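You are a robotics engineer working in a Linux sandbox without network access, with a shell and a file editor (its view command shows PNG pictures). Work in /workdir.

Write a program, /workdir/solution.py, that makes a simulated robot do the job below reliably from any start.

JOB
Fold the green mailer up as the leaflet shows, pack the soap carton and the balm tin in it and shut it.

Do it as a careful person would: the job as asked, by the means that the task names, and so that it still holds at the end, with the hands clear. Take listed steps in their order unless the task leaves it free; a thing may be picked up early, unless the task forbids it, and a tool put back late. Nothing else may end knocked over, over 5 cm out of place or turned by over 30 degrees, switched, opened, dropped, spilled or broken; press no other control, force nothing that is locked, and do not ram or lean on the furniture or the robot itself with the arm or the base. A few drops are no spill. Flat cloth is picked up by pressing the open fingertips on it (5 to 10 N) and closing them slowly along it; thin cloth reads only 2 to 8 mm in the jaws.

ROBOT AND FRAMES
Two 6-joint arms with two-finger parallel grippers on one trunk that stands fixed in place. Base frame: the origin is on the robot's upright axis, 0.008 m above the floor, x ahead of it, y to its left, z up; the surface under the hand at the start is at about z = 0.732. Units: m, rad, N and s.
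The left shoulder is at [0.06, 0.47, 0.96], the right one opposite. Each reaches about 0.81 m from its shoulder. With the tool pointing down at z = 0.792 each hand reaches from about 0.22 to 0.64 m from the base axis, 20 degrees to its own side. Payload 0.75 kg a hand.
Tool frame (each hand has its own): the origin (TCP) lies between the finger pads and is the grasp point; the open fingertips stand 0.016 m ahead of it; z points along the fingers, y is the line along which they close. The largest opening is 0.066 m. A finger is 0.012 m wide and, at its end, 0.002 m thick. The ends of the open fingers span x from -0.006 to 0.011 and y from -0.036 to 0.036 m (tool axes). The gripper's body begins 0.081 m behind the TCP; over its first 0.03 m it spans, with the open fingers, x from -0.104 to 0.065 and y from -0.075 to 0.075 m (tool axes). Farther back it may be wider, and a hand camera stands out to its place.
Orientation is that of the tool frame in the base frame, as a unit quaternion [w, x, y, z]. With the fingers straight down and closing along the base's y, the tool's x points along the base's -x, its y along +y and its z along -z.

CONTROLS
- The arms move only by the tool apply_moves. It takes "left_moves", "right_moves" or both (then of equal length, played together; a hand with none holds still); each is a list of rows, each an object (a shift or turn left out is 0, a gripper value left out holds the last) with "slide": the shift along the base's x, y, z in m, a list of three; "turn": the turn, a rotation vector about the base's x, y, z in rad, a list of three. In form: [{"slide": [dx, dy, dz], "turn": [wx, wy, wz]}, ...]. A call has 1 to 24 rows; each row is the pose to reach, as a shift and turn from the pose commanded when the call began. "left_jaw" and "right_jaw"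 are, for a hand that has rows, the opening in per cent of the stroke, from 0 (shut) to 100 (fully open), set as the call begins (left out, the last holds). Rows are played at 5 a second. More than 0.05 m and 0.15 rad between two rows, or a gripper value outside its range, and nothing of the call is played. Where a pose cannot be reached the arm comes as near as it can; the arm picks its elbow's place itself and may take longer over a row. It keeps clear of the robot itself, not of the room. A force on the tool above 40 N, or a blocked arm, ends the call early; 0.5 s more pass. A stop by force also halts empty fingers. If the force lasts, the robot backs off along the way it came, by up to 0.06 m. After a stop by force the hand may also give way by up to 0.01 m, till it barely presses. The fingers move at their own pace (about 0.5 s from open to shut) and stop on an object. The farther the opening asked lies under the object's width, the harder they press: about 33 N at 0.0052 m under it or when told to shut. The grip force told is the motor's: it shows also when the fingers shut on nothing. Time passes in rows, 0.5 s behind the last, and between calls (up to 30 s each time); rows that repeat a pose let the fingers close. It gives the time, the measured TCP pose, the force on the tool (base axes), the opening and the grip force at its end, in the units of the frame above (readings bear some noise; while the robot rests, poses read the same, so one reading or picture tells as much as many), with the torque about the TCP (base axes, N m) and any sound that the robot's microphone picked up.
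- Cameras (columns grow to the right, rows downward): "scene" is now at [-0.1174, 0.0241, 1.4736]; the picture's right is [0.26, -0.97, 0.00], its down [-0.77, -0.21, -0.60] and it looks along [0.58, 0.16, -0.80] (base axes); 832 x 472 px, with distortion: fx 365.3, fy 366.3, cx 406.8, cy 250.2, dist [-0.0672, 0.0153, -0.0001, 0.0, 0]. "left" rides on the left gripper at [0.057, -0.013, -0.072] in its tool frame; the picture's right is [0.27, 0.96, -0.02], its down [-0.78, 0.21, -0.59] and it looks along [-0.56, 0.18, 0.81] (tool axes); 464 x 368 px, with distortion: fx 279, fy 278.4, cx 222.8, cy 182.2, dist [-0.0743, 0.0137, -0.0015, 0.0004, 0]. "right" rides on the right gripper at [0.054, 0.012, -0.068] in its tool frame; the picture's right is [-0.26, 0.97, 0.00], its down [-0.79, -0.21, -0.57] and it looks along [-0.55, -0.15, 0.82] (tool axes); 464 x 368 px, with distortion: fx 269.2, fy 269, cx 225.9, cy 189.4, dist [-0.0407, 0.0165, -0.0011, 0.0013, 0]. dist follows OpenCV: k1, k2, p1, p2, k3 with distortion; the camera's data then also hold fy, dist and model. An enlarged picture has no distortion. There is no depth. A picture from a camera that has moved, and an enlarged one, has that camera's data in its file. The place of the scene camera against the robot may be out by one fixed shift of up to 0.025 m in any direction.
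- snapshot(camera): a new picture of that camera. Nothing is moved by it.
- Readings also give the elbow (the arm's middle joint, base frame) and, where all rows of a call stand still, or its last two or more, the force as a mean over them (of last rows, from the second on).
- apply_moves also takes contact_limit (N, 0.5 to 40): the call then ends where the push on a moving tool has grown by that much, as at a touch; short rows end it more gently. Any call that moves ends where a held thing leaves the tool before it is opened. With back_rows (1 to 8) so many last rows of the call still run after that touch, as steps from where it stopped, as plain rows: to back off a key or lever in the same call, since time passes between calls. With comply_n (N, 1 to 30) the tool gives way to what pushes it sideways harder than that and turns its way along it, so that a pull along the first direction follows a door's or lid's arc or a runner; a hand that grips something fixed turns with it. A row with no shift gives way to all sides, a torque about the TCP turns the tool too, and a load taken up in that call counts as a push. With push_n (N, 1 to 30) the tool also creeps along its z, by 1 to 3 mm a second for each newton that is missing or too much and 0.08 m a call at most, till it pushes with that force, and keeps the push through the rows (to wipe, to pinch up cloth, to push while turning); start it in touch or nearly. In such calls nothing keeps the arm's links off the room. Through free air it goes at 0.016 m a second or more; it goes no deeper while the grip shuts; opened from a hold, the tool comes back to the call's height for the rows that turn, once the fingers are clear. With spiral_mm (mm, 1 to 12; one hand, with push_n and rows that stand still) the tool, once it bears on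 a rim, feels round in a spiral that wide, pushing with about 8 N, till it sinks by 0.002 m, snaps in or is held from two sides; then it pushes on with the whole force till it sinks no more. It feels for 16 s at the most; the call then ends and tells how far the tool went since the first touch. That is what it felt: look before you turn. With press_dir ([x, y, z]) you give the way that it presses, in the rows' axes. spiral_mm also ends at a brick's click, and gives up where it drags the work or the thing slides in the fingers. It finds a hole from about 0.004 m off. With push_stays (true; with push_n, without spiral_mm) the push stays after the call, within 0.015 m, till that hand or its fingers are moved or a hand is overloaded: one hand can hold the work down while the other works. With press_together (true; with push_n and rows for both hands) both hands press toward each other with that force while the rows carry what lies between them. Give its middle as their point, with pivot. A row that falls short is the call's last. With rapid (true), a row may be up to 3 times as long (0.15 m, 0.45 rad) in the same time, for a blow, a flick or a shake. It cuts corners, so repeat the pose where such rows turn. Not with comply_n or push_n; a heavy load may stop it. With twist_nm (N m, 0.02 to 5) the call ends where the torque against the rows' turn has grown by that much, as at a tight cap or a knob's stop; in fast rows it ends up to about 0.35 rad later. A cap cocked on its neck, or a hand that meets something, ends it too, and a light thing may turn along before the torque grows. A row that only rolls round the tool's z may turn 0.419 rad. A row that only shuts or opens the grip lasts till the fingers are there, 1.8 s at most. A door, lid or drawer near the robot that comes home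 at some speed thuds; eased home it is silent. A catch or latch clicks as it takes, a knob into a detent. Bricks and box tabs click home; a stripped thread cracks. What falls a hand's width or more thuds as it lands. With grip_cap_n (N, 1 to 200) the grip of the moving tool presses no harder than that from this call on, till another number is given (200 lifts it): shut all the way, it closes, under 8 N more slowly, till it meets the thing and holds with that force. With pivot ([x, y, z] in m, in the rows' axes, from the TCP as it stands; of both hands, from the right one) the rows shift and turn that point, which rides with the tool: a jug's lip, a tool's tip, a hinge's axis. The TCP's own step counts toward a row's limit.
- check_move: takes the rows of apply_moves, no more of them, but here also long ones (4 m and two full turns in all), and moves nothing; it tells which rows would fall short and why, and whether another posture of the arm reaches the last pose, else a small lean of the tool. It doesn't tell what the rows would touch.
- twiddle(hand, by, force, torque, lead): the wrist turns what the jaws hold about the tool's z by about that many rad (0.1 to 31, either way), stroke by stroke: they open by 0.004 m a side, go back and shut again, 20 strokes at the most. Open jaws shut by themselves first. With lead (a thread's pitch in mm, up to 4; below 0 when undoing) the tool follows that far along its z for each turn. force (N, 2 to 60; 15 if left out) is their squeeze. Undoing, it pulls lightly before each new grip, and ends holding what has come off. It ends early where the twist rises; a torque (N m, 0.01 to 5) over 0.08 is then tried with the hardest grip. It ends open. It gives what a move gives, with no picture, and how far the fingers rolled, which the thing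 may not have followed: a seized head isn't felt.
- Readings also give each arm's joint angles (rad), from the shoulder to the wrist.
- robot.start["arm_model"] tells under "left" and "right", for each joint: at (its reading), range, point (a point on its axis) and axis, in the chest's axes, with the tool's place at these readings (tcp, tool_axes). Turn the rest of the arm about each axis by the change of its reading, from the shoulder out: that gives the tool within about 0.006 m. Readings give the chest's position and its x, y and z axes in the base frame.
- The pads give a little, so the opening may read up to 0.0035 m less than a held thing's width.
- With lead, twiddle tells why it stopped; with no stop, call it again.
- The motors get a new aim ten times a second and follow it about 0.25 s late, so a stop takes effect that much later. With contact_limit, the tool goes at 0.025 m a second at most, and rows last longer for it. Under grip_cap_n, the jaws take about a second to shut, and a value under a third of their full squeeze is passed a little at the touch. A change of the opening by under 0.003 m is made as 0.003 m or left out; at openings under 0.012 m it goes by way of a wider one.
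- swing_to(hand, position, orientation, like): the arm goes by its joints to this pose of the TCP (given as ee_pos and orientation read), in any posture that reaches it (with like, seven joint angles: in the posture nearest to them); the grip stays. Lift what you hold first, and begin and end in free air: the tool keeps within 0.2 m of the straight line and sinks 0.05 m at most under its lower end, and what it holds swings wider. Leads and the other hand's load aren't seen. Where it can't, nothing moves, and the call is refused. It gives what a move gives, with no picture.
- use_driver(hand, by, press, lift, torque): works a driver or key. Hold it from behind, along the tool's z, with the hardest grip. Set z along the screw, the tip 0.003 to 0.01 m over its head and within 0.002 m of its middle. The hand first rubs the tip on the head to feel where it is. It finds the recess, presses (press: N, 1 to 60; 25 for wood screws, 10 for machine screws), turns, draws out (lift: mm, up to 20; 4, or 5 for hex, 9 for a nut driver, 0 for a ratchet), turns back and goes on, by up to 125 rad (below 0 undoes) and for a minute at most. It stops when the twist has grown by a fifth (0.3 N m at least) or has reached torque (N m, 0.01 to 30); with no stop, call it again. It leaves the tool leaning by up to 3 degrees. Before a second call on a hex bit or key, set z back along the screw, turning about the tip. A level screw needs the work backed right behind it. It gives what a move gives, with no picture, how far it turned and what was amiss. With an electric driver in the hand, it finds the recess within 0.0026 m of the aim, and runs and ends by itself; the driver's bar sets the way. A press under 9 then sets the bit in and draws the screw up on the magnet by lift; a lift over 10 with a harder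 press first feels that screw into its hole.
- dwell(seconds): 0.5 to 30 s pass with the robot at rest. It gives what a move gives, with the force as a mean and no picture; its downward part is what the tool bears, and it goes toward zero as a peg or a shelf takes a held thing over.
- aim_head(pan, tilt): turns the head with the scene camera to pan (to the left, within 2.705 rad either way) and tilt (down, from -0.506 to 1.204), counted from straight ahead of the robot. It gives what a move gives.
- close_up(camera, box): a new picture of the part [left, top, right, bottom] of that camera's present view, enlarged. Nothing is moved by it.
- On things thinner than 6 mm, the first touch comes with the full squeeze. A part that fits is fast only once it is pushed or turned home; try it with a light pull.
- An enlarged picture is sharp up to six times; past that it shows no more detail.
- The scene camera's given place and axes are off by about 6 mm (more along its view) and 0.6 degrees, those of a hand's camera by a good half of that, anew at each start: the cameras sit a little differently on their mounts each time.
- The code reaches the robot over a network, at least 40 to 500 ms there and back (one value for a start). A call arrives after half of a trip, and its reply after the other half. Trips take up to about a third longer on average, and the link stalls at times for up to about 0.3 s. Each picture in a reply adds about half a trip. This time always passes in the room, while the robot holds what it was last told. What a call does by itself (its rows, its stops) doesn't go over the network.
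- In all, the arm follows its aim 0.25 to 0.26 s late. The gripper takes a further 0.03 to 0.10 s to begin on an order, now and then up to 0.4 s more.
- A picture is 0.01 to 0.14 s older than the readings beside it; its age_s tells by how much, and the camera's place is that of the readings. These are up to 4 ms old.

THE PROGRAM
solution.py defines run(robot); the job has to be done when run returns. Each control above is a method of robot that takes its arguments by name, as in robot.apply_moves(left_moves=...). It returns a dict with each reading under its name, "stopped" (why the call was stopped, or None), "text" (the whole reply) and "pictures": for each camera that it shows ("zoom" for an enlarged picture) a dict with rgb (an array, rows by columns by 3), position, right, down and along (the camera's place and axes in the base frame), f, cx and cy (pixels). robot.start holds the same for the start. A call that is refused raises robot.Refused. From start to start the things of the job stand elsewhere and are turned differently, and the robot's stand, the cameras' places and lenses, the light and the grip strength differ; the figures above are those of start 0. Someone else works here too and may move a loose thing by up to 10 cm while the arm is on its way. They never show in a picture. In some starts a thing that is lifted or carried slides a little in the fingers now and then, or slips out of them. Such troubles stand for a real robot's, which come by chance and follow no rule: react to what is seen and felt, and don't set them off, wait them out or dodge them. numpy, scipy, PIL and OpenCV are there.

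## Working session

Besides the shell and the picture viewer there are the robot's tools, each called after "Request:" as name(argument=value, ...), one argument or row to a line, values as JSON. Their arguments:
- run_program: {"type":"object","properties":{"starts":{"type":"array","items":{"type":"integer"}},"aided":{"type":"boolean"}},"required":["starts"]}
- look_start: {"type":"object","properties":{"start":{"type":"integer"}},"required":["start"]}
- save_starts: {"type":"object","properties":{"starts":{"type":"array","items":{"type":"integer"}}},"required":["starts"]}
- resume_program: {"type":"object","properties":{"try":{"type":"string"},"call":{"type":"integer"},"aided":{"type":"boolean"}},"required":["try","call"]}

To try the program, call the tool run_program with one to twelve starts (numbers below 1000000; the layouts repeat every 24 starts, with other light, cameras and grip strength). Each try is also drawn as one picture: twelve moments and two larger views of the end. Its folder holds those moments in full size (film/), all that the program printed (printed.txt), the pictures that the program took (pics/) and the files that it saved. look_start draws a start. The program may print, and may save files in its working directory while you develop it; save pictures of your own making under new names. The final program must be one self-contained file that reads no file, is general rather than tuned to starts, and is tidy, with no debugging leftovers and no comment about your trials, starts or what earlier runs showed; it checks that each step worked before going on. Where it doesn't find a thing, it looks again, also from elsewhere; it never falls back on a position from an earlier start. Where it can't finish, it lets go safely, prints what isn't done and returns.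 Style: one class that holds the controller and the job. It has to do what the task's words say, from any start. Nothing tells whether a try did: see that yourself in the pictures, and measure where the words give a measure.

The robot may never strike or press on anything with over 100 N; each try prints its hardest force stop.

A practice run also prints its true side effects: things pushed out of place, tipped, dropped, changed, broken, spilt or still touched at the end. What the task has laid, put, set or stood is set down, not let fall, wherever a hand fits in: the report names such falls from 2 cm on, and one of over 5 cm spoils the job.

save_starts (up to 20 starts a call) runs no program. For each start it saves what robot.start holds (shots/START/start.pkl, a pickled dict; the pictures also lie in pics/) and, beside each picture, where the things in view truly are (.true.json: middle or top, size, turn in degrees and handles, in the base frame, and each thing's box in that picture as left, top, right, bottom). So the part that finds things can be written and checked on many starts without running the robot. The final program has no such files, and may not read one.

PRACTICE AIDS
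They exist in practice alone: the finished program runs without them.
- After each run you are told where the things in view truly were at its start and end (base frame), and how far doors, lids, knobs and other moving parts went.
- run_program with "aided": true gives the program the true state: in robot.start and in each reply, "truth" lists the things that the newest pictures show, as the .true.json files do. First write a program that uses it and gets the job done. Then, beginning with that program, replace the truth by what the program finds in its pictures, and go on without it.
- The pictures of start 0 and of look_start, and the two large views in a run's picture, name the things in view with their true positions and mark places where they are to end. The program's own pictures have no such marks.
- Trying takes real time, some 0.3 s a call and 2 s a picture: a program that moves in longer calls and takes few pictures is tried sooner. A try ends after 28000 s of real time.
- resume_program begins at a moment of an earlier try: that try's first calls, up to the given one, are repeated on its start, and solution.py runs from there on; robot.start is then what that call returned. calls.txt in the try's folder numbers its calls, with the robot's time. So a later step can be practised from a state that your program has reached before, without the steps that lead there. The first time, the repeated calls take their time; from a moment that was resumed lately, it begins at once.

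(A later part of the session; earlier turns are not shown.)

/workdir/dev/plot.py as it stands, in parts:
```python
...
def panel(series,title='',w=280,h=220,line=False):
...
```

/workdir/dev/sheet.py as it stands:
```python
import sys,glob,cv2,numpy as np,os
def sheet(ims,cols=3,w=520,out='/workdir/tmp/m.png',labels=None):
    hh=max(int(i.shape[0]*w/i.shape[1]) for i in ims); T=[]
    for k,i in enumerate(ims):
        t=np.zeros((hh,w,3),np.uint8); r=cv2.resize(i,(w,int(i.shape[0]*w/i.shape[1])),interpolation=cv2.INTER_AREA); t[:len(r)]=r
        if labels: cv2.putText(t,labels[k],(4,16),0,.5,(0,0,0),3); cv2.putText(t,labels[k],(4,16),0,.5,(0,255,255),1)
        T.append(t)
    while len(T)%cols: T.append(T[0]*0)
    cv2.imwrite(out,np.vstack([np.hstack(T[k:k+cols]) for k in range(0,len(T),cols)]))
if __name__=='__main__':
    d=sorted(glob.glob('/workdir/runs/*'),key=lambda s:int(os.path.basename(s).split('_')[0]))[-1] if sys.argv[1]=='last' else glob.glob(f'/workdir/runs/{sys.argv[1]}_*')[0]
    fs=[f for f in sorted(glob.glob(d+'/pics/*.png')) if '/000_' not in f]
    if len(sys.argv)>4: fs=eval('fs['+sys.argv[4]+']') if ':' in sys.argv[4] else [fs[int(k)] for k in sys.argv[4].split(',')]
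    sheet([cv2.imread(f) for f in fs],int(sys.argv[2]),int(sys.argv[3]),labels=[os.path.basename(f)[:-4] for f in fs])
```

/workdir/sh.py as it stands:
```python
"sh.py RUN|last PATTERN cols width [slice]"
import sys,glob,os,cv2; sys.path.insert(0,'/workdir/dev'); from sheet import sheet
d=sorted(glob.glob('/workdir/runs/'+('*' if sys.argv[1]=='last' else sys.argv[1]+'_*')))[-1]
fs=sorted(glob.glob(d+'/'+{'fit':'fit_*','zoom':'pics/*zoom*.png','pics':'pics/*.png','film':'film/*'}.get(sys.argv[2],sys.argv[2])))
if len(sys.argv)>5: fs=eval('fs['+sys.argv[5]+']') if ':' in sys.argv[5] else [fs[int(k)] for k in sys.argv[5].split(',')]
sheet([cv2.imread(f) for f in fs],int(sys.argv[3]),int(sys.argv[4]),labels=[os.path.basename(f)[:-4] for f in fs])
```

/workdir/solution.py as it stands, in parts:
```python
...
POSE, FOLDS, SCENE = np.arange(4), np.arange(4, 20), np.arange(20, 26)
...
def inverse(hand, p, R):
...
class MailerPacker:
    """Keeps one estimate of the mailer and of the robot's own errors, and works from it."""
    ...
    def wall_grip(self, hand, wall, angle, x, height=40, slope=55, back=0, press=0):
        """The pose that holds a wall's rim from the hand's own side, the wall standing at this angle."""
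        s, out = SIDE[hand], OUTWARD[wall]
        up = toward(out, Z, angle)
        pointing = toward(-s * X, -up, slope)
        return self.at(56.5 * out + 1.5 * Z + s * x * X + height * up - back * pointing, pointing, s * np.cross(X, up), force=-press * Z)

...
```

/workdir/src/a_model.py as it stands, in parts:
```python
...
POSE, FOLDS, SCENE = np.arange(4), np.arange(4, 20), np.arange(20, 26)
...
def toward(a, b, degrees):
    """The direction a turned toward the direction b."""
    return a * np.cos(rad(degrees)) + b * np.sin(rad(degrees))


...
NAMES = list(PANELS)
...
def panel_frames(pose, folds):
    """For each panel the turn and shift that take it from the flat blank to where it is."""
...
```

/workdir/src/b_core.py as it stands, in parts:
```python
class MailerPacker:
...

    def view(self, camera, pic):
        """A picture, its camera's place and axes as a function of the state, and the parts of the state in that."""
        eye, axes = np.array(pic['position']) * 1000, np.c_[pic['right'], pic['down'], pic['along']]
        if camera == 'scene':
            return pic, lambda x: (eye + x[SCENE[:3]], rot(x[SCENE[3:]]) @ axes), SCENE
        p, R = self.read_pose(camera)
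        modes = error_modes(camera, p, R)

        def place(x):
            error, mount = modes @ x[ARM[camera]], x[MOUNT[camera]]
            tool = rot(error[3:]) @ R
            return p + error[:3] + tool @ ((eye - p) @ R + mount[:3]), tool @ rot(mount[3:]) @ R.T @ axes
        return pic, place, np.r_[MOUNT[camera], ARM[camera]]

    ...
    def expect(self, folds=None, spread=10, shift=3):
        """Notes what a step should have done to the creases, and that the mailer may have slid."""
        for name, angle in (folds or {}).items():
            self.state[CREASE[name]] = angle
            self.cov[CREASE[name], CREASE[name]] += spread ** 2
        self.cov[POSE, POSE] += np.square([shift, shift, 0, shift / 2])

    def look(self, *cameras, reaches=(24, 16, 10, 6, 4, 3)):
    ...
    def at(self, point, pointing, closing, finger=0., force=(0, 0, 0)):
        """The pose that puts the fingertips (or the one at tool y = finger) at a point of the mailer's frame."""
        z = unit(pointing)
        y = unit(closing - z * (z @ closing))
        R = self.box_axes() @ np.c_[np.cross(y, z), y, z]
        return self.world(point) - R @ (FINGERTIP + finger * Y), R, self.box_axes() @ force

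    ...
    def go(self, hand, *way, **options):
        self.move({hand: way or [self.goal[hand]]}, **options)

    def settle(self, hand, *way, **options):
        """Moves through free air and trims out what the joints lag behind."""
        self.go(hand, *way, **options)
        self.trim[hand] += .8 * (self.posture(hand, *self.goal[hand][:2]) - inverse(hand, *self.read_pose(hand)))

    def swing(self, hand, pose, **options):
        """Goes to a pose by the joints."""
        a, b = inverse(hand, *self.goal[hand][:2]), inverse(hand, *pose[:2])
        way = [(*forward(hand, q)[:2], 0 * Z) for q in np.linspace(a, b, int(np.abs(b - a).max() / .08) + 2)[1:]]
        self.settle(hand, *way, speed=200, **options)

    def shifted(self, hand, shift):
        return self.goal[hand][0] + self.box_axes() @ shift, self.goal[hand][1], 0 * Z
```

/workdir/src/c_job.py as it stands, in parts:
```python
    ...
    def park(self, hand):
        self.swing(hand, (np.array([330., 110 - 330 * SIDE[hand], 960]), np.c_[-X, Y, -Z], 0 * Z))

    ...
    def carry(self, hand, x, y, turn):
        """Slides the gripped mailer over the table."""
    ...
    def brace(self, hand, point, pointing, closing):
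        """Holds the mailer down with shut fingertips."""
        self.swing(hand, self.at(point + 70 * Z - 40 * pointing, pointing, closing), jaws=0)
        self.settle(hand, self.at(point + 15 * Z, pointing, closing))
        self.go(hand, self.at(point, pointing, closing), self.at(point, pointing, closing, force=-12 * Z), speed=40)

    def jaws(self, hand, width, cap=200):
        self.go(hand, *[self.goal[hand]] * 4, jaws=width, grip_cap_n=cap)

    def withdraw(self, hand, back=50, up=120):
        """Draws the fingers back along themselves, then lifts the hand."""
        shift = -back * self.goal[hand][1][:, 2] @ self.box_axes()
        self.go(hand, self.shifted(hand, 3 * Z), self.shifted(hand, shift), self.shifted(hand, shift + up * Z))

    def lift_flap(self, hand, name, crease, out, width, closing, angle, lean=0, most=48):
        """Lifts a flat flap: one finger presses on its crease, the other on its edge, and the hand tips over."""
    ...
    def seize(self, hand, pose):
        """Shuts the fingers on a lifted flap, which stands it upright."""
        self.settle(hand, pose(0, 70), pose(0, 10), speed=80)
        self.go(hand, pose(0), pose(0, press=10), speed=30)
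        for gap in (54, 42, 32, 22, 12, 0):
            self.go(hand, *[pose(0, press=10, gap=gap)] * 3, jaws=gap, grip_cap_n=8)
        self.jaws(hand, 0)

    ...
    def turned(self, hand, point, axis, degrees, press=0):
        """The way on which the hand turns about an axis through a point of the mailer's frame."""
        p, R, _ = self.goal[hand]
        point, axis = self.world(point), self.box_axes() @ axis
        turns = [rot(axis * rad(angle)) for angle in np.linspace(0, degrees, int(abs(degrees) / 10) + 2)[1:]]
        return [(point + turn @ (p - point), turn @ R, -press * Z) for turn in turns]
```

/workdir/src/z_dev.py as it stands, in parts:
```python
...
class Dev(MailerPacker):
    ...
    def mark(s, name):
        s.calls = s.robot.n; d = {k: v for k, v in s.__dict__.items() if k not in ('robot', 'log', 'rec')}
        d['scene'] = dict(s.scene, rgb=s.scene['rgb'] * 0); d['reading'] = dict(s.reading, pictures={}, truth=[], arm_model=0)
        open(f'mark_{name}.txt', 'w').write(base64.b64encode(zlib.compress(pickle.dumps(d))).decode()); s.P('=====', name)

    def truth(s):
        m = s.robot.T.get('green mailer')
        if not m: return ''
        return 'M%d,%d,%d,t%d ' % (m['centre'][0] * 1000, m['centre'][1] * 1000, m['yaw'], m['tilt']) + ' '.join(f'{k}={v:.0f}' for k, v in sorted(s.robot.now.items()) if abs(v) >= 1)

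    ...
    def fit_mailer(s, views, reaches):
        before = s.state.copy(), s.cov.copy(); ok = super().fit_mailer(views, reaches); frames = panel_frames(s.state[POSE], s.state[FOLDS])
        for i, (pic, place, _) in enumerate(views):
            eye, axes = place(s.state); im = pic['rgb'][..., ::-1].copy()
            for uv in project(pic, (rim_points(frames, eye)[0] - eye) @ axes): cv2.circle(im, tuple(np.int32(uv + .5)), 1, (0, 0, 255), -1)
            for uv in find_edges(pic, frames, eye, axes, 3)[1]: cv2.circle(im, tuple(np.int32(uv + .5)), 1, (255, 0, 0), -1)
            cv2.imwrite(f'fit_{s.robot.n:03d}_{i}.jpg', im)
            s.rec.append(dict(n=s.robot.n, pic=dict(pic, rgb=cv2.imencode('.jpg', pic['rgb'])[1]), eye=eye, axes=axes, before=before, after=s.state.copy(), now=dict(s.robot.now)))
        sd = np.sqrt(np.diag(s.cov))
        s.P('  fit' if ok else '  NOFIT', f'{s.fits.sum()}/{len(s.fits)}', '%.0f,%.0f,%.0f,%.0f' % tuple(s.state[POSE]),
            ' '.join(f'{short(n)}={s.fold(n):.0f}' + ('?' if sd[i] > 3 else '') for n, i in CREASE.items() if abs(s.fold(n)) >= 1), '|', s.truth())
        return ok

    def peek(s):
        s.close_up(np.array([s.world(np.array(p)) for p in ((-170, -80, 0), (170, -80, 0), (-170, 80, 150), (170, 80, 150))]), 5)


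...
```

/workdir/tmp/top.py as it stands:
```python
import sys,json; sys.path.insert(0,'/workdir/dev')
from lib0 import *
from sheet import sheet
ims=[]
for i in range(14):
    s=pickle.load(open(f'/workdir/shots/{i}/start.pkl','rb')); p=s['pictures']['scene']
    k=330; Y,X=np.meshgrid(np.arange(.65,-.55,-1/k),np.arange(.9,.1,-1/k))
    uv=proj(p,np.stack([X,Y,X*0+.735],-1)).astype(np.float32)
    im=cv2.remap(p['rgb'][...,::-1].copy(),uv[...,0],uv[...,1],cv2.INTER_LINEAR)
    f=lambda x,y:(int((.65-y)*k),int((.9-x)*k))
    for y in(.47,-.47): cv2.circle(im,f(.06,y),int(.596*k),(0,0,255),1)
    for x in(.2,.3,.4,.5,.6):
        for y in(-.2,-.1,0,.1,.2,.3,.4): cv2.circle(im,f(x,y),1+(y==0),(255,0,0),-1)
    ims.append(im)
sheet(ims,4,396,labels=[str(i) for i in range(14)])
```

Request:
resume_program(
  try="028_start10",
  call=65,
  aided=true,
)

```text
start 10: the program ran to its end; ended at 136 s after 10 calls; force stops 0; side effects: none; picture: runs/033_start10/film.png
truly, at the start (base frame, m): green mailer middle [0.331, 0.165, 0.737], turned -88.0 degrees; soap carton middle [0.331, -0.12, 0.755], turned 168.0 degrees; green mailer inside top [0.335, 0.165, 0.738], turned -88.0 degrees; balm tin middle [0.357, -0.193, 0.754], turned -92.0 degrees; order board middle [0.344, -0.174, 0.74], turned -168.0 degrees; green mailer right inner wall middle [0.337, -0.029, 0.737], turned to 0.0 degrees (shut 90.0, open 0.0); green mailer right wall top middle [0.336, 0.005, 0.737], turned to 0.0 degrees (shut 90.0, open 0.0); green mailer left outer wall middle [0.327, 0.29, 0.737], turned to -0.0 degrees (shut 90.0, open 0.0); green mailer left back ear middle [0.414, 0.283, 0.737], turned to 0.0 degrees (shut 90.0, open 0.0); green mailer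 back wall middle [0.419, 0.168, 0.737], turned to -0.0 degrees (shut 90.0, open 0.0); green mailer right outer wall middle [0.335, 0.04, 0.737], turned to -0.0 degrees (shut 90.0, open 0.0); green mailer left wall top middle [0.326, 0.325, 0.737], turned to 0.0 degrees (shut 90.0, open 0.0); green mailer left front ear middle [0.241, 0.277, 0.737], turned to -0.0 degrees (shut 90.0, open 0.0); green mailer front wall middle [0.243, 0.163, 0.737], turned to 0.0 degrees (shut 90.0, open 0.0); green mailer left inner wall middle [0.325, 0.359, 0.737], turned to 0.0 degrees (shut 90.0, open 0.0); green mailer right front ear middle [0.248, 0.048, 0.737], turned to -0.0 degrees (shut 90.0, open 0.0)
truly, at the end (base frame, m): green mailer middle [0.348, 0.234, 0.737], turned -92.0 degrees; soap carton middle [0.331, -0.12, 0.755], turned 168.0 degrees; green mailer inside top [0.352, 0.234, 0.739], turned -92.0 degrees; balm tin middle [0.357, -0.193, 0.754], turned -92.0 degrees; green mailer front wall middle [0.26, 0.237, 0.737], turned to 0.0 degrees (shut 90.0, open 0.0); green mailer left front ear middle [0.265, 0.352, 0.737], turned to 0.1 degrees (shut 90.0, open 0.0); green mailer right front ear middle [0.257, 0.122, 0.737], turned to 0.5 degrees (shut 90.0, open 0.0); green mailer left outer wall middle [0.352, 0.359, 0.737], turned to 0.0 degrees (shut 90.0, open 0.0); green mailer left wall top middle [0.353, 0.394, 0.737], turned to 0.1 degrees (shut 90.0, open 0.0); green mailer right outer wall middle [0.344, 0.109, 0.737], turned to 0.0 degrees (shut 90.0, open 0.0); green mailer back wall middle [0.436, 0.231, 0.737], turned to -0.0 degrees (shut 90.0, open 0.0); green mailer left inner wall middle [0.354, 0.428, 0.737], turned to 0.1 degrees (shut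 90.0, open 0.0); green mailer right wall top middle [0.342, 0.075, 0.737], turned to 0.0 degrees (shut 90.0, open 0.0); green mailer left back ear middle [0.438, 0.346, 0.737], turned to 0.1 degrees (shut 90.0, open 0.0); green mailer right back ear middle [0.43, 0.117, 0.737], turned to 0.2 degrees (shut 90.0, open 0.0); order board middle [0.344, -0.174, 0.74], turned -168.0 degrees
truly, parts that move: green mailer right inner wall turns from 90 (shut) to 0 (open) degrees: 0 at the start, 0 to 0 on the way, 0 at the end; green mailer right wall top turns from 90 (shut) to 0 (open) degrees: 0 at the start, 0 to 0 on the way, 0 at the end; green mailer left outer wall turns from 90 (shut) to 0 (open) degrees: -0 at the start, -0 to 0.1 on the way, 0 at the end; green mailer left back ear turns from 90 (shut) to 0 (open) degrees: 0 at the start, 0 to 0.1 on the way, 0.1 at the end; green mailer back wall turns from 90 (shut) to 0 (open) degrees: -0 at the start, -0 to -0 on the way, -0 at the end; green mailer right outer wall turns from 90 (shut) to 0 (open) degrees: -0 at the start, -0 to 0.1 on the way, 0 at the end; green mailer left wall top turns from 90 (shut) to 0 (open) degrees: 0 at the start, 0 to 0.1 on the way, 0.1 at the end; green mailer left front ear turns from 90 (shut) to 0 (open) degrees: -0 at the start, -0 to 0.1 on the way, 0.1 at the end
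```

```bash
cd /workdir && ./lg 170
```

```text
66 l -1,229,6 e-1,2,1 F-4,-4,-4 w2 M299,213,-84,t0 tuck=88
67 l 2,230,12 e2,6,9 F4,3,7 w2 M300,211,-84,t0 lid=4 tuck=111
68 l 6,226,8 e6,1,5 F-6,-13,10 w2 M361,232,-93,t0 lid=2 tuck=113
69 l 1,226,6 e1,1,2 F-7,-13,5 w2 M363,233,-92,t0 tuck=108
70 l -1,230,15 e-1,5,0 F8,15,-8 w60 M348,234,-92,t0 tuck=63
71 l -1,221,101 e-1,-1,-5 F1,0,-8 w60 M348,234,-92,t0 tuck=63
74   fit 322/334 338,234,733,-92 tuck=62 | M348,234,-92,t0 
75 l -22,-93,21 e0,0,0 F2,2,5 w66 M348,234,-92,t0  left hand out of reach, approached as far as the arm can: row 6 (row 6: the arm would meet the robot's body; s
75 ERR a move was cut short (out of reach)
```

```bash
cd /workdir && grep -n "robot's body" runs/033_start10/calls.txt | cut -c1-600; python3 tmp/top.py
```

```text
(no output)
```

View /workdir/tmp/m.png

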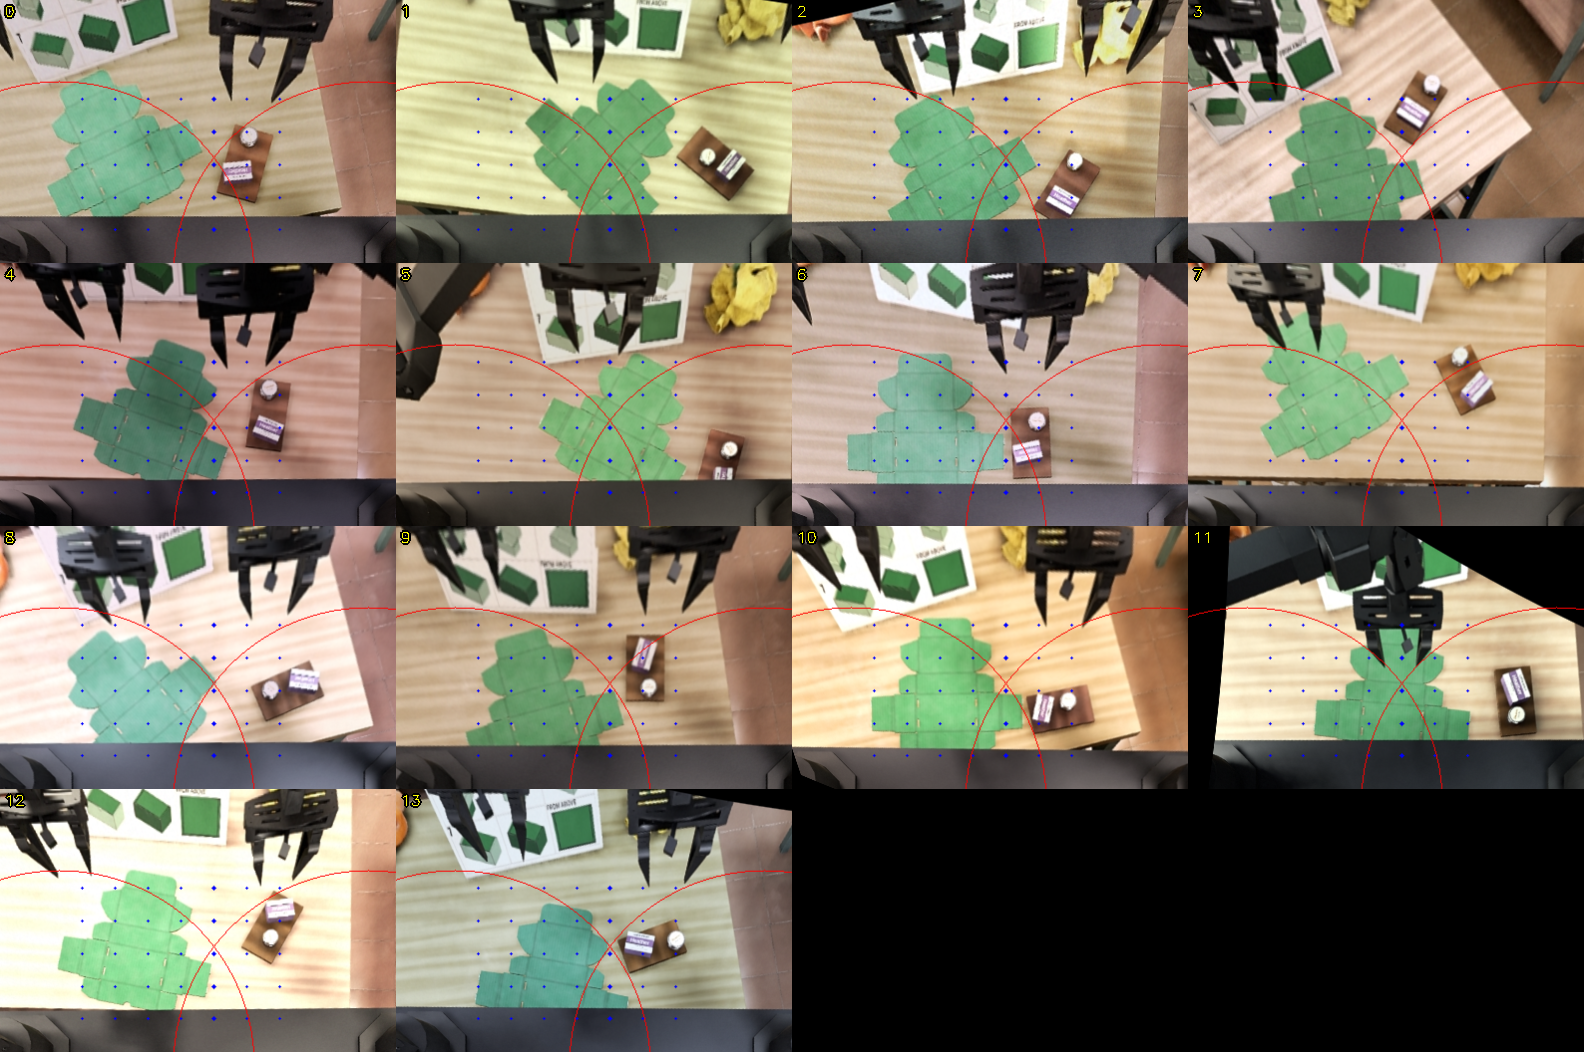

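```bash
cd /workdir && python3 - <<'EOF'
import re
p='src/b_core.py'; s=open(p).read()
s=s.replace('''    def view(self, camera, pic):''','''    def panel(self, name, point):
        """Where a point of the flat blank now is in the mailer's frame, and its panel's axes."""
        R, t = (part[NAMES.index(name)] for part in panel_frames(np.zeros(4), self.state[FOLDS]))
        return R @ point + t, R

    def view(self, camera, pic):''')
open(p,'w').write(s)
EOF
cat > jobs/j6.py <<'EOF'
def job(d):
    h = 'left'; d.cheat = not hasattr(d, 'dry')
    arc = lambda a: d.at(56.5 * Y + 1.5 * Z + 172 * toward(Y, Z, a), toward(-Z, Y, max(0, a - 30) * .4), Y)
    d.go(h, *[arc(b) for b in [*range(5, 86, 5), 85, 85, *range(80, 39, -5)]], speed=100)
    d.withdraw('right', 60, 10); d.carry(h, 390, 235, -95)
    d.expect({'back': 40, 'tuck': 45, 'lid': 5}); d.look()
    d.brace('right', np.array([150, 0, 3.]), toward(-X, -Z, 42), -Y)
    d.jaws(h, 50); d.withdraw(h, 70, 10); d.expect({'back': 40, 'tuck': 45, 'lid': 5})
    d.mark('far'); d.verbose = False
    pose = d.lift_flap(h, 'front', np.array([-22, -56.5, 0]), -Y, 63.5, Y, 42); d.verbose = True
    d.seize(h, pose); d.mark('seized')
    d.go(h, d.shifted(h, 2 * Z))
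    d.go(h, *d.turned(h, -56.5 * Y + 1.5 * Z, X, -48, 4)); d.peek(); d.robot.dwell(seconds=15)
    d.go(h, *d.turned(h, -56.5 * Y + 1.5 * Z, X, 48))
    d.jaws(h, 40); d.withdraw(h, 10, 190); d.expect({'front': 82}); d.mark('front')
    def G(r):
        p, R = d.panel('tuck', (229.5 + r) * Y)
        return d.at(p, toward(-Z, Y, 10), Y)
    d.swing(h, G(85), jaws=66); d.look('scene', h)
    d.settle(h, G(70)); d.go(h, G(3), speed=60); d.jaws(h, 0); d.mark('regrip')
    d.go(h, *[arc(b) for b in range(50, 131, 5)], speed=100); d.peek()
    d.go(h, arc(135), arc(140)); d.go(h, arc(145), arc(150)); d.peek(); d.robot.dwell(seconds=15); d.mark('over')
    d.go(h, *[arc(b) for b in range(145, 89, -5)], speed=100)
    d.jaws(h, 50); d.withdraw(h, 70, 10); d.go(h, d.shifted(h, -200 * X)); d.park(h)
    d.expect({'back': 80, 'tuck': 25, 'lid': 10}); d.look(); d.mark('walls')
EOF
./mk j6 029 brace && python3 dry.py 10
```

```text
029_start10 call 74
83 == far
113 == seized
115 left {'table': 0.0} [-28.  55.  78. -14.  89.  72.]
120 == front
124 == regrip
128 left {'deck': 1.0} [-72.  14. 146.  97.  41. -65.]
130 == over
135 == walls
calls 135
```

Request:
resume_program(
  try="029_start10",
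  call=74,
  aided=true,
)

```text
start 10: the program ran to its end; ended at 268 s after 65 calls; force stops 0; side effects: order box flap is still touched; order box right side is still touched; picture: runs/034_start10/film.png
truly, at the start (base frame, m): green mailer middle [0.331, 0.165, 0.737], turned -88.0 degrees; soap carton middle [0.331, -0.12, 0.755], turned 168.0 degrees; green mailer inside top [0.335, 0.165, 0.738], turned -88.0 degrees; balm tin middle [0.357, -0.193, 0.754], turned -92.0 degrees; order board middle [0.344, -0.174, 0.74], turned -168.0 degrees; green mailer right inner wall middle [0.337, -0.029, 0.737], turned to 0.0 degrees (shut 90.0, open 0.0); green mailer right wall top middle [0.336, 0.005, 0.737], turned to 0.0 degrees (shut 90.0, open 0.0); green mailer left outer wall middle [0.327, 0.29, 0.737], turned to -0.0 degrees (shut 90.0, open 0.0); green mailer left back ear middle [0.414, 0.283, 0.737], turned to 0.0 degrees (shut 90.0, open 0.0); green mailer back wall middle [0.419, 0.168, 0.737], turned to -0.0 degrees (shut 90.0, open 0.0); green mailer right outer wall middle [0.335, 0.04, 0.737], turned to -0.0 degrees (shut 90.0, open 0.0); green mailer left wall top middle [0.326, 0.325, 0.737], turned to 0.0 degrees (shut 90.0, open 0.0); green mailer left front ear middle [0.241, 0.277, 0.737], turned to -0.0 degrees (shut 90.0, open 0.0); green mailer front wall middle [0.243, 0.163, 0.737], turned to 0.0 degrees (shut 90.0, open 0.0); green mailer left inner wall middle [0.325, 0.359, 0.737], turned to 0.0 degrees (shut 90.0, open 0.0); green mailer right front ear middle [0.248, 0.048, 0.737], turned to -0.0 degrees (shut 90.0, open 0.0)
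truly, at the end (base frame, m): green mailer middle [0.405, 0.231, 0.738], turned -97.0 degrees; soap carton middle [0.331, -0.12, 0.755], turned 168.0 degrees; green mailer inside top [0.409, 0.231, 0.74], turned -97.0 degrees; balm tin middle [0.357, -0.193, 0.754], turned -92.0 degrees; green mailer tuck flap middle [0.309, 0.241, 0.845], turned to -21.7 degrees (shut 90.0, open 0.0); green mailer right wall top middle [0.386, 0.072, 0.737], turned to 1.3 degrees (shut 90.0, open 0.0); green mailer right outer wall middle [0.39, 0.107, 0.737], turned to 0.8 degrees (shut 90.0, open 0.0); green mailer right inner wall middle [0.382, 0.038, 0.738], turned to 0.2 degrees (shut 90.0, open 0.0); green mailer right back ear middle [0.434, 0.112, 0.764], turned to 1.2 degrees (shut 90.0, open 0.0); green mailer lid middle [0.382, 0.233, 0.811], turned to 48.0 degrees (shut 90.0, open 0.0); green mailer right front ear middle [0.326, 0.124, 0.766], turned to 0.1 degrees (shut 90.0, open 0.0); green mailer front wall middle [0.34, 0.238, 0.768], turned to 72.8 degrees (shut 90.0, open 0.0); green mailer right lid wing middle [0.369, 0.128, 0.81], turned to 0.3 degrees (shut 90.0, open 0.0); green mailer left lid wing middle [0.394, 0.337, 0.813], turned to 0.0 degrees (shut 90.0, open 0.0); green mailer left front ear middle [0.354, 0.353, 0.769], turned to -0.0 degrees (shut 90.0, open 0.0); green mailer back wall middle [0.448, 0.226, 0.767], turned to 115.0 degrees (shut 90.0, open 0.0)
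truly, parts that move: green mailer right inner wall turns from 90 (shut) to 0 (open) degrees: 0 at the start, 0 to 0.2 on the way, 0.2 at the end; green mailer right wall top turns from 90 (shut) to 0 (open) degrees: 0 at the start, 0 to 1.5 on the way, 1.3 at the end; green mailer left outer wall turns from 90 (shut) to 0 (open) degrees: -0 at the start, -0 to 0.5 on the way, 0.1 at the end; green mailer left back ear turns from 90 (shut) to 0 (open) degrees: 0 at the start, -0.1 to 0 on the way, -0.1 at the end; green mailer back wall turns from 90 (shut) to 0 (open) degrees: -0 at the start, -0 to 115 on the way, 115 at the end; green mailer right outer wall turns from 90 (shut) to 0 (open) degrees: -0 at the start, -0.1 to 0.9 on the way, 0.8 at the end; green mailer left wall top turns from 90 (shut) to 0 (open) degrees: 0 at the start, -0.4 to 1 on the way, 0.9 at the end; green mailer left front ear turns from 90 (shut) to 0 (open) degrees: -0 at the start, -0 to 0.1 on the way, -0 at the end
```

```bash
cd /workdir && ./lg 150
```

```text
76 l -3,190,113 e-3,2,1 F-9,-10,2 w2 M282,233,-79,t0 b=37 lid=3 tuck=54
77 r 155,-6,46 e1,-1,-6 F-10,9,-10 w0 M282,233,-79,t0 b=37 lid=3 tuck=54
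78 l 0,187,113 e0,-2,1 F-8,-20,-1 w2 M395,234,-95,t0 b=37 lid=2 tuck=54
79   fit 183/205 386,234,733,-95 b=37 lid=2 tuck=53 | M395,234,-95,t0 b=37 lid=2 tuck=54
80 r 180,-1,95 e1,-1,-5 F-12,8,-8 w0 M395,233,-95,t0 b=37 lid=2 tuck=54
81 r 150,0,22 e0,0,4 F9,-5,7 w0 M395,234,-95,t0 b=37 lid=2 tuck=54
82 r 148,2,7 e-2,2,4 F4,-3,19 w0 M396,234,-95,t0 b=37 lid=2 tuck=54
83 l -1,194,116 e0,2,4 F2,4,2 w50 M396,234,-95,t0 b=30 tuck=51
84 l -2,187,187 e-1,-1,-5 F-1,-3,-6 w50 M396,234,-95,t0 b=31 tuck=51
84 ===== far
87   fit 286/296 386,234,733,-95 b=30 lid=1 tuck=50 | M396,234,-95,t0 b=31
95   fit 265/279 386,234,733,-95 f=22 b=30 lid=1 tuck=50 | M396,234,-95,t0 b=31 f=20
104   fit 226/276 387,233,733,-95 f=40 b=29 lid=2 tuck=50 | M397,233,-95,t0 RbE=1 Rt=2 b=28 f=40
113   fit 175/254 387,233,733,-96 f=57 b=29 lid=3 tuck=50 | M397,233,-95,t0 Lt=1 RbE=1 Rt=2 b=27 f=57
114 l -22,-88,13 e0,-1,0 F0,1,4 w66 M397,233,-95,t0 Lt=1 RbE=1 Rt=2 b=27 f=57
115 l -22,-87,4 e0,0,1 F-4,-5,19 w65 M397,233,-95,t0 Lt=1 RbE=1 Rt=2 b=27 f=57
116 l -22,-82,4 e0,-1,1 F-5,-10,21 w55 M397,233,-95,t0 Lt=1 RbE=1 Rt=2 b=27 f=57
117 l -22,-75,4 e0,-1,1 F-7,-10,20 w42 M397,233,-95,t0 Lt=1 RbE=1 Rt=2 b=27 f=57
118 l -22,-70,4 e0,0,1 F-5,-10,19 w31 M397,233,-95,t0 Lt=1 RbE=1 Rt=2 b=27 f=59
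119 l -22,-65,4 e0,-1,1 F-5,-9,21 w22 M397,233,-95,t0 Lt=1 RbE=1 Rt=2 b=27 f=67
120 l -23,-61,4 e-1,-1,1 F-4,-7,20 w13 M397,233,-95,t0 Lt=1 RbE=1 Rt=2 b=27 f=76
121 l -22,-56,4 e0,-3,1 F-7,-12,24 w2 M397,233,-95,t0 Lt=1 RbE=1 Rt=1 b=27 f=89
122 l -22,-56,4 e0,-3,1 F-5,-9,20 w2 M397,233,-95,t0 Lt=1 RbE=1 Rt=1 b=27 f=90
122 ===== seized
123 l -23,-56,4 e-1,-3,-1 F-2,-5,-6 w2 M397,233,-96,t0 Lt=1 RbE=1 Rt=1 b=27 f=90
124 l -22,-54,11 e0,-3,9 F-11,-23,28 w21 M405,231,-97,t0 Lt=1 RbE=1 Rt=1 b=27 f=113
127 l -22,-49,7 e0,5,2 F3,9,-5 w2 M404,231,-97,t1 Lt=1 RbE=1 Rt=1 b=27 f=89
128 l -21,-51,7 e1,2,2 F5,7,-5 w40 M404,231,-97,t0 RbE=1 Rt=1 b=27 f=73
129 l -20,-53,207 e2,0,2 F0,1,-6 w40 M404,231,-97,t0 RbE=1 Rt=1 b=27 f=73
129 ===== front
130 l -1,216,178 e-1,-1,4 F-10,-22,-5 w66 M404,231,-97,t0 RbE=1 Rt=1 b=27 f=73 tuck=51
132   fit 173/249 395,229,733,-96 f=66 b=28 lid=3 tuck=49 | M404,231,-97,t0 RbE=1 Rt=1 b=27 f=73 tuck=51
133 l 0,217,157 e0,-1,0 F-10,-25,-3 w66 M404,231,-97,t0 RbE=1 Rt=1 b=27 f=73 tuck=51
134 l 0,209,82 e0,2,-9 F10,27,-3 w66 M404,231,-97,t0 RbE=1 Rt=1 b=27 f=73 tuck=51
135 l 1,208,82 e1,1,-9 F7,16,-1 w2 M405,231,-97,t0 RbE=1 Rt=1 b=27 f=73 tuck=71
135 ===== regrip
136 l 0,-39,142 e0,15,9 F-4,-1,10 w2 M405,231,-97,t0 RbE=1 Rt=1 b=104 f=73 lid=31 tuck=-2
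138 l 1,-62,117 e1,14,5 F-3,0,8 w2 M405,231,-97,t1 RbE=1 Rt=1 b=109 f=73 lid=42 tuck=-13
139 l 2,-77,94 e0,0,0 F-2,1,6 w2 M405,231,-97,t1 RbE=1 Rt=1 b=115 f=73 lid=48 tuck=-22 left hand out of reach, approached as far as the arm can: row 2
139 ERR a move was cut short (out of reach)
```

```bash
cd /workdir && sed -n 121,127p runs/034_start10/calls.txt | cut -c1-200; python3 sh.py 034 zoom 3 520 -3:
```

```text
121 222.6 s apply_moves
122 224.1 s apply_moves
123 225.4 s apply_moves
124 228.1 s apply_moves
125 228.3 s close_up
126 244.1 s dwell
127 246.8 s apply_moves
```

View /workdir/tmp/m.png

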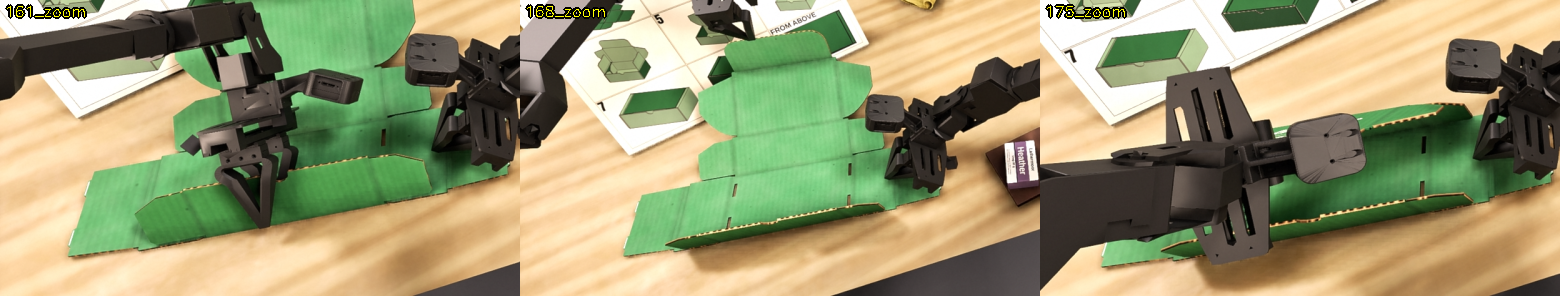

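```bash
cd /workdir && sed -i "s/w{s.opening(h):.0f} \"/w{s.opening(h):.0f} g{s.reading[h + '_grasp_force']:.0f} \"/; s/if abs(v) >= 1)/if abs(v) >= 3)/; s/if abs(s.fold(n)) >= 1)/if abs(s.fold(n)) >= 3)/" src/z_dev.py && cat > jobs/j7.py <<'EOF'
def job(d):
    h = 'left'; d.cheat = not hasattr(d, 'dry')
    d.go(h); d.jaws(h, 30); d.go(h, d.at(np.array([-25, -56.5, 40]), -Z, Y), speed=40); d.jaws(h, 0)
    d.withdraw('right', 60, 10)
    for a in (20, 15, 10, 8):
        d.go(h, *d.turned(h, -56.5 * Y + 1.5 * Z, X, -a, 2))
    d.peek(); d.robot.dwell(seconds=30); d.go(h)
    d.go(h, *d.turned(h, -56.5 * Y + 1.5 * Z, X, 53))
    d.carry(h, 350, 215, -108)
    d.brace('right', np.array([150, 0, 3.]), toward(-X, -Z, 42), -Y)
    d.jaws(h, 40); d.withdraw(h, 10, 100); d.expect({'front': 82}); d.look(); d.mark('front')
EOF
./mk j7 034 seized
```

```text
034_start10 call 122
```

Request:
resume_program(
  try="034_start10",
  call=122,
  aided=true,
)

```text
start 10: the program ran to its end; ended at 226 s after 2 calls; force stops 1, the hardest at 40 N; side effects: order box front is still touched; order box right side is still touched; picture: runs/035_start10/film.png
truly, at the start (base frame, m): green mailer middle [0.331, 0.165, 0.737], turned -88.0 degrees; soap carton middle [0.331, -0.12, 0.755], turned 168.0 degrees; green mailer inside top [0.335, 0.165, 0.738], turned -88.0 degrees; balm tin middle [0.357, -0.193, 0.754], turned -92.0 degrees; order board middle [0.344, -0.174, 0.74], turned -168.0 degrees; green mailer right inner wall middle [0.337, -0.029, 0.737], turned to 0.0 degrees (shut 90.0, open 0.0); green mailer right wall top middle [0.336, 0.005, 0.737], turned to 0.0 degrees (shut 90.0, open 0.0); green mailer left outer wall middle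 [0.327, 0.29, 0.737], turned to -0.0 degrees (shut 90.0, open 0.0); green mailer left back ear middle [0.414, 0.283, 0.737], turned to 0.0 degrees (shut 90.0, open 0.0); green mailer back wall middle [0.419, 0.168, 0.737], turned to -0.0 degrees (shut 90.0, open 0.0); green mailer right outer wall middle [0.335, 0.04, 0.737], turned to -0.0 degrees (shut 90.0, open 0.0); green mailer left wall top middle [0.326, 0.325, 0.737], turned to 0.0 degrees (shut 90.0, open 0.0); green mailer left front ear middle [0.241, 0.277, 0.737], turned to -0.0 degrees (shut 90.0, open 0.0); green mailer front wall middle [0.243, 0.163, 0.737], turned to 0.0 degrees (shut 90.0, open 0.0); green mailer left inner wall middle [0.325, 0.359, 0.737], turned to 0.0 degrees (shut 90.0, open 0.0); green mailer right front ear middle [0.248, 0.048, 0.737], turned to -0.0 degrees (shut 90.0, open 0.0)
truly, at the end (base frame, m): green mailer middle [0.404, 0.23, 0.737], turned -98.0 degrees; soap carton middle [0.331, -0.12, 0.755], turned 168.0 degrees; balm tin middle [0.357, -0.193, 0.754], turned -92.0 degrees; green mailer right wall top middle [0.382, 0.072, 0.737], turned to 1.3 degrees (shut 90.0, open 0.0); green mailer front wall middle [0.336, 0.24, 0.766], turned to 67.8 degrees (shut 90.0, open 0.0); green mailer right outer wall middle [0.387, 0.107, 0.737], turned to -0.0 degrees (shut 90.0, open 0.0); green mailer right inner wall middle [0.378, 0.038, 0.738], turned to 0.2 degrees (shut 90.0, open 0.0); green mailer right front ear middle [0.321, 0.126, 0.765], turned to 0.1 degrees (shut 90.0, open 0.0); green mailer right back ear middle [0.471, 0.105, 0.751], turned to 1.2 degrees (shut 90.0, open 0.0); green mailer left front ear middle [0.352, 0.354, 0.765], turned to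 -0.0 degrees (shut 90.0, open 0.0); green mailer left outer wall middle [0.421, 0.354, 0.737], turned to 0.0 degrees (shut 90.0, open 0.0); green mailer back wall middle [0.488, 0.219, 0.751], turned to 27.2 degrees (shut 90.0, open 0.0); green mailer left wall top middle [0.426, 0.389, 0.737], turned to 0.9 degrees (shut 90.0, open 0.0); green mailer right lid wing middle [0.55, 0.104, 0.791], turned to 0.3 degrees (shut 90.0, open 0.0); green mailer left back ear middle [0.502, 0.333, 0.751], turned to -0.1 degrees (shut 90.0, open 0.0); green mailer left inner wall middle [0.431, 0.423, 0.738], turned to 0.9 degrees (shut 90.0, open 0.0)
truly, parts that move: green mailer right inner wall turns from 90 (shut) to 0 (open) degrees: 0 at the start, 0 to 0.2 on the way, 0.2 at the end; green mailer right wall top turns from 90 (shut) to 0 (open) degrees: 0 at the start, 0 to 1.5 on the way, 1.3 at the end; green mailer left outer wall turns from 90 (shut) to 0 (open) degrees: -0 at the start, -0 to 0.5 on the way, 0 at the end; green mailer left back ear turns from 90 (shut) to 0 (open) degrees: 0 at the start, -0.1 to 0 on the way, -0.1 at the end; green mailer back wall turns from 90 (shut) to 0 (open) degrees: -0 at the start, -0 to 55 on the way, 27.2 at the end; green mailer right outer wall turns from 90 (shut) to 0 (open) degrees: -0 at the start, -0.1 to 0.4 on the way, -0 at the end; green mailer left wall top turns from 90 (shut) to 0 (open) degrees: 0 at the start, -0.4 to 1 on the way, 0.9 at the end; green mailer left front ear turns from 90 (shut) to 0 (open) degrees: -0 at the start, -0 to 0.1 on the way, -0 at the end
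```

```bash
cd /workdir && ./lg 150
```

```text
123 l -22,-56,3 e0,-3,0 F-5,-9,19 w2 g31 M397,233,-95,t0 b=27 f=90
124 l -22,-58,4 e0,0,0 F1,1,2 w22 g0 M404,230,-98,t0 b=27 f=68 stopped in row 1 (left hand): the force on the tool passed its limit at 40 N (the readi
124 ERR a move was cut short (stopped in row 1 (left hand): the force on the tool passed its limit at 40 N (the readings are from after the stop); the
```

```bash
cd /workdir && sed -i "s/d.go(h); d.jaws(h, 30)/d.go(h, d.shifted(h, 8 * Z)); d.jaws(h, 40)/" jobs/j7.py && ./mk j7 034 seized
```

```text
034_start10 call 122
```

Request:
resume_program(
  try="034_start10",
  call=122,
  aided=true,
)

```text
start 10: the program ran to its end; ended at 284 s after 20 calls; force stops 0; side effects: order box right side is still touched; picture: runs/036_start10/film.png
truly, at the start (base frame, m): green mailer middle [0.331, 0.165, 0.737], turned -88.0 degrees; soap carton middle [0.331, -0.12, 0.755], turned 168.0 degrees; green mailer inside top [0.335, 0.165, 0.738], turned -88.0 degrees; balm tin middle [0.357, -0.193, 0.754], turned -92.0 degrees; order board middle [0.344, -0.174, 0.74], turned -168.0 degrees; green mailer right inner wall middle [0.337, -0.029, 0.737], turned to 0.0 degrees (shut 90.0, open 0.0); green mailer right wall top middle [0.336, 0.005, 0.737], turned to 0.0 degrees (shut 90.0, open 0.0); green mailer left outer wall middle [0.327, 0.29, 0.737], turned to -0.0 degrees (shut 90.0, open 0.0); green mailer left back ear middle [0.414, 0.283, 0.737], turned to 0.0 degrees (shut 90.0, open 0.0); green mailer back wall middle [0.419, 0.168, 0.737], turned to -0.0 degrees (shut 90.0, open 0.0); green mailer right outer wall middle [0.335, 0.04, 0.737], turned to -0.0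 degrees (shut 90.0, open 0.0); green mailer left wall top middle [0.326, 0.325, 0.737], turned to 0.0 degrees (shut 90.0, open 0.0); green mailer left front ear middle [0.241, 0.277, 0.737], turned to -0.0 degrees (shut 90.0, open 0.0); green mailer front wall middle [0.243, 0.163, 0.737], turned to 0.0 degrees (shut 90.0, open 0.0); green mailer left inner wall middle [0.325, 0.359, 0.737], turned to 0.0 degrees (shut 90.0, open 0.0); green mailer right front ear middle [0.248, 0.048, 0.737], turned to -0.0 degrees (shut 90.0, open 0.0)
truly, at the end (base frame, m): green mailer middle [0.364, 0.216, 0.737], turned -107.0 degrees; soap carton middle [0.331, -0.12, 0.755], turned 168.0 degrees; green mailer inside top [0.368, 0.214, 0.739], turned -107.0 degrees; balm tin middle [0.357, -0.193, 0.754], turned -92.0 degrees; green mailer right wall top middle [0.317, 0.063, 0.737], turned to 1.2 degrees (shut 90.0, open 0.0); green mailer right outer wall middle [0.328, 0.096, 0.737], turned to -0.0 degrees (shut 90.0, open 0.0); green mailer right inner wall middle [0.307, 0.03, 0.738], turned to 0.2 degrees (shut 90.0, open 0.0); green mailer right front ear middle [0.273, 0.123, 0.767], turned to -1.2 degrees (shut 90.0, open 0.0); green mailer right back ear middle [0.41, 0.081, 0.751], turned to 1.2 degrees (shut 90.0, open 0.0); green mailer front wall middle [0.307, 0.233, 0.768], turned to 83.8 degrees (shut 90.0, open 0.0); green mailer left front ear middle [0.34, 0.343, 0.767], turned to -1.2 degrees (shut 90.0, open 0.0); green mailer right lid wing middle [0.489, 0.068, 0.79], turned to 0.2 degrees (shut 90.0, open 0.0); green mailer back wall middle [0.445, 0.191, 0.751], turned to 26.7 degrees (shut 90.0, open 0.0); green mailer left outer wall middle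 [0.4, 0.335, 0.737], turned to 0.0 degrees (shut 90.0, open 0.0); green mailer left wall top middle [0.41, 0.369, 0.737], turned to 0.8 degrees (shut 90.0, open 0.0); green mailer left back ear middle [0.477, 0.301, 0.75], turned to -0.1 degrees (shut 90.0, open 0.0)
truly, parts that move: green mailer right inner wall turns from 90 (shut) to 0 (open) degrees: 0 at the start, 0 to 0.2 on the way, 0.2 at the end; green mailer right wall top turns from 90 (shut) to 0 (open) degrees: 0 at the start, 0 to 2.9 on the way, 1.2 at the end; green mailer left outer wall turns from 90 (shut) to 0 (open) degrees: -0 at the start, -0 to 0.5 on the way, 0 at the end; green mailer left back ear turns from 90 (shut) to 0 (open) degrees: 0 at the start, -0.1 to 0 on the way, -0.1 at the end; green mailer back wall turns from 90 (shut) to 0 (open) degrees: -0 at the start, -0 to 27.2 on the way, 26.7 at the end; green mailer right outer wall turns from 90 (shut) to 0 (open) degrees: -0 at the start, -2.7 to 0.4 on the way, -0 at the end; green mailer left wall top turns from 90 (shut) to 0 (open) degrees: 0 at the start, 0 to 1 on the way, 0.8 at the end; green mailer left front ear turns from 90 (shut) to 0 (open) degrees: -0 at the start, -8.5 to -0 on the way, -1.2 at the end
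```

```bash
cd /workdir && ./lg 150
```

```text
123 l -23,-55,7 e-1,-2,-4 F3,3,-13 w2 g30 M398,233,-96,t0 b=27 f=90
124 l -21,-54,10 e1,0,-1 F-1,-1,-9 w40 g1 M398,233,-96,t0 b=27 f=70
125 l -23,-58,39 e2,-1,-1 F6,8,-9 w40 g1 M398,233,-96,t0 b=27 f=69
126 l -24,-57,40 e1,0,0 F7,8,-2 w2 g30 M398,233,-96,t0 b=27 f=88
127 r 194,0,49 e1,-1,-4 F-10,6,-10 w0 g23 M398,233,-96,t0 b=27 f=88
128 l -23,-44,38 e2,0,1 F-5,-9,4 w2 g30 M398,233,-95,t0 b=27 f=109
129 l -23,-35,33 e2,0,0 F-4,-10,6 w2 g30 M398,233,-95,t0 b=27 f=124
130 l -22,-29,29 e3,0,0 F-4,-11,7 w2 g30 M399,233,-95,t0 b=27 f=134
131 l -22,-27,27 e3,-1,2 F-6,-15,8 w2 g30 M399,233,-95,t0 LfE=-3 RfE=-3 b=27 f=139
134 l -22,-26,26 e3,0,1 F-4,-12,8 w2 g29 M399,233,-96,t0 LfE=-8 RfE=-8 b=27 f=140
135 l -23,-55,41 e2,1,1 F5,9,-4 w2 g30 M398,233,-96,t0 b=27 f=90
136 l -24,-53,41 e1,3,1 F4,10,-4 w2 g30 M364,216,-107,t0 b=27 f=89
137 r 179,1,98 e-1,1,-2 F-10,2,-8 w0 g24 M364,216,-107,t0 b=27 f=89
138 r 149,1,22 e-1,1,4 F8,1,6 w0 g23 M364,216,-107,t0 b=27 f=89
139 r 147,0,8 e-3,0,5 F-3,-1,17 w0 g23 M364,216,-107,t0 b=27 f=89
140 l -24,-54,41 e1,3,1 F3,9,-4 w40 g0 M364,216,-107,t0 b=27 f=84
141 l -23,-56,151 e2,0,1 F0,0,-7 w40 g0 M364,216,-107,t0 b=27 f=84
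142   fit 111/163 354,213,733,-107 f=70 b=29 tuck=50 | M364,216,-107,t0 b=27 f=84
142 ===== front
```

```bash
cd /workdir && cat > tmp/k1.py <<'EOF'
import sys,pickle; sys.path.insert(0,'/workdir')
from solution import *
class R: start=pickle.load(open('/workdir/shots/10/start.pkl','rb'))
d=MailerPacker(R)
if __name__=='__main__':
  print([j['range'] for j in R.start['arm_model']['left']['joints']] if 'joints' in R.start['arm_model']['left'] else R.start['arm_model']['left'].keys())
  for st in ((360,228,-110),(380,228,-110),(360,228,-120),(380,215,-120),(380,200,-130)):
    d.state[POSE]=st[0],st[1],732,st[2]
    for sl in (55,48):
      out=[]
      for w,a in (('back',62),('back',138),('front',60),('front',138)):
        p,Rm,_=d.wall_grip('right',w,a,115,slope=sl); q=np.degrees(inverse('right',p,Rm))
        rail=min((p+Rm@[x,y,z])[0] for x in(-25,20) for y in(-75,75) for z in(-74,-99))
        out.append(f'{w}{a}: q1={q[1]:.0f} q4={q[4]:.0f} rx={rail:.0f}')
      print(st,sl,' | '.join(out))
EOF
python3 tmp/k1.py
```

```text
dict_keys(['at', 'range', 'point', 'axis', 'slides', 'tcp', 'tool_axes'])
(360, 228, -110) 55 back62: q1=60 q4=48 rx=336 | back138: q1=59 q4=43 rx=207 | front60: q1=56 q4=40 rx=121 | front138: q1=63 q4=51 rx=271
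(360, 228, -110) 48 back62: q1=57 q4=40 rx=329 | back138: q1=57 q4=38 rx=206 | front60: q1=53 q4=33 rx=120 | front138: q1=60 q4=45 rx=263
(380, 228, -110) 55 back62: q1=64 q4=52 rx=356 | back138: q1=60 q4=42 rx=227 | front60: q1=56 q4=39 rx=141 | front138: q1=65 q4=54 rx=291
(380, 228, -110) 48 back62: q1=60 q4=42 rx=349 | back138: q1=58 q4=37 rx=226 | front60: q1=54 q4=31 rx=140 | front138: q1=62 q4=47 rx=283
(360, 228, -120) 55 back62: q1=53 q4=34 rx=304 | back138: q1=65 q4=56 rx=188 | front60: q1=66 q4=56 rx=104 | front138: q1=58 q4=39 rx=245
(360, 228, -120) 48 back62: q1=51 q4=26 rx=296 | back138: q1=61 q4=50 rx=187 | front60: q1=61 q4=47 rx=103 | front138: q1=56 q4=35 rx=236
(380, 215, -120) 55 back62: q1=53 q4=36 rx=324 | back138: q1=63 q4=53 rx=208 | front60: q1=62 q4=52 rx=124 | front138: q1=58 q4=41 rx=265
(380, 215, -120) 48 back62: q1=51 q4=29 rx=316 | back138: q1=60 q4=47 rx=207 | front60: q1=59 q4=44 rx=123 | front138: q1=56 q4=37 rx=256
(380, 200, -130) 55 back62: q1=46 q4=23 rx=293 | back138: q1=67 q4=66 rx=189 | front60: q1=74 q4=68 rx=114 | front138: q1=53 q4=31 rx=242
(380, 200, -130) 48 back62: q1=45 q4=18 rx=283 | back138: q1=63 q4=59 rx=188 | front60: q1=67 q4=57 rx=112 | front138: q1=52 q4=29 rx=233
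```

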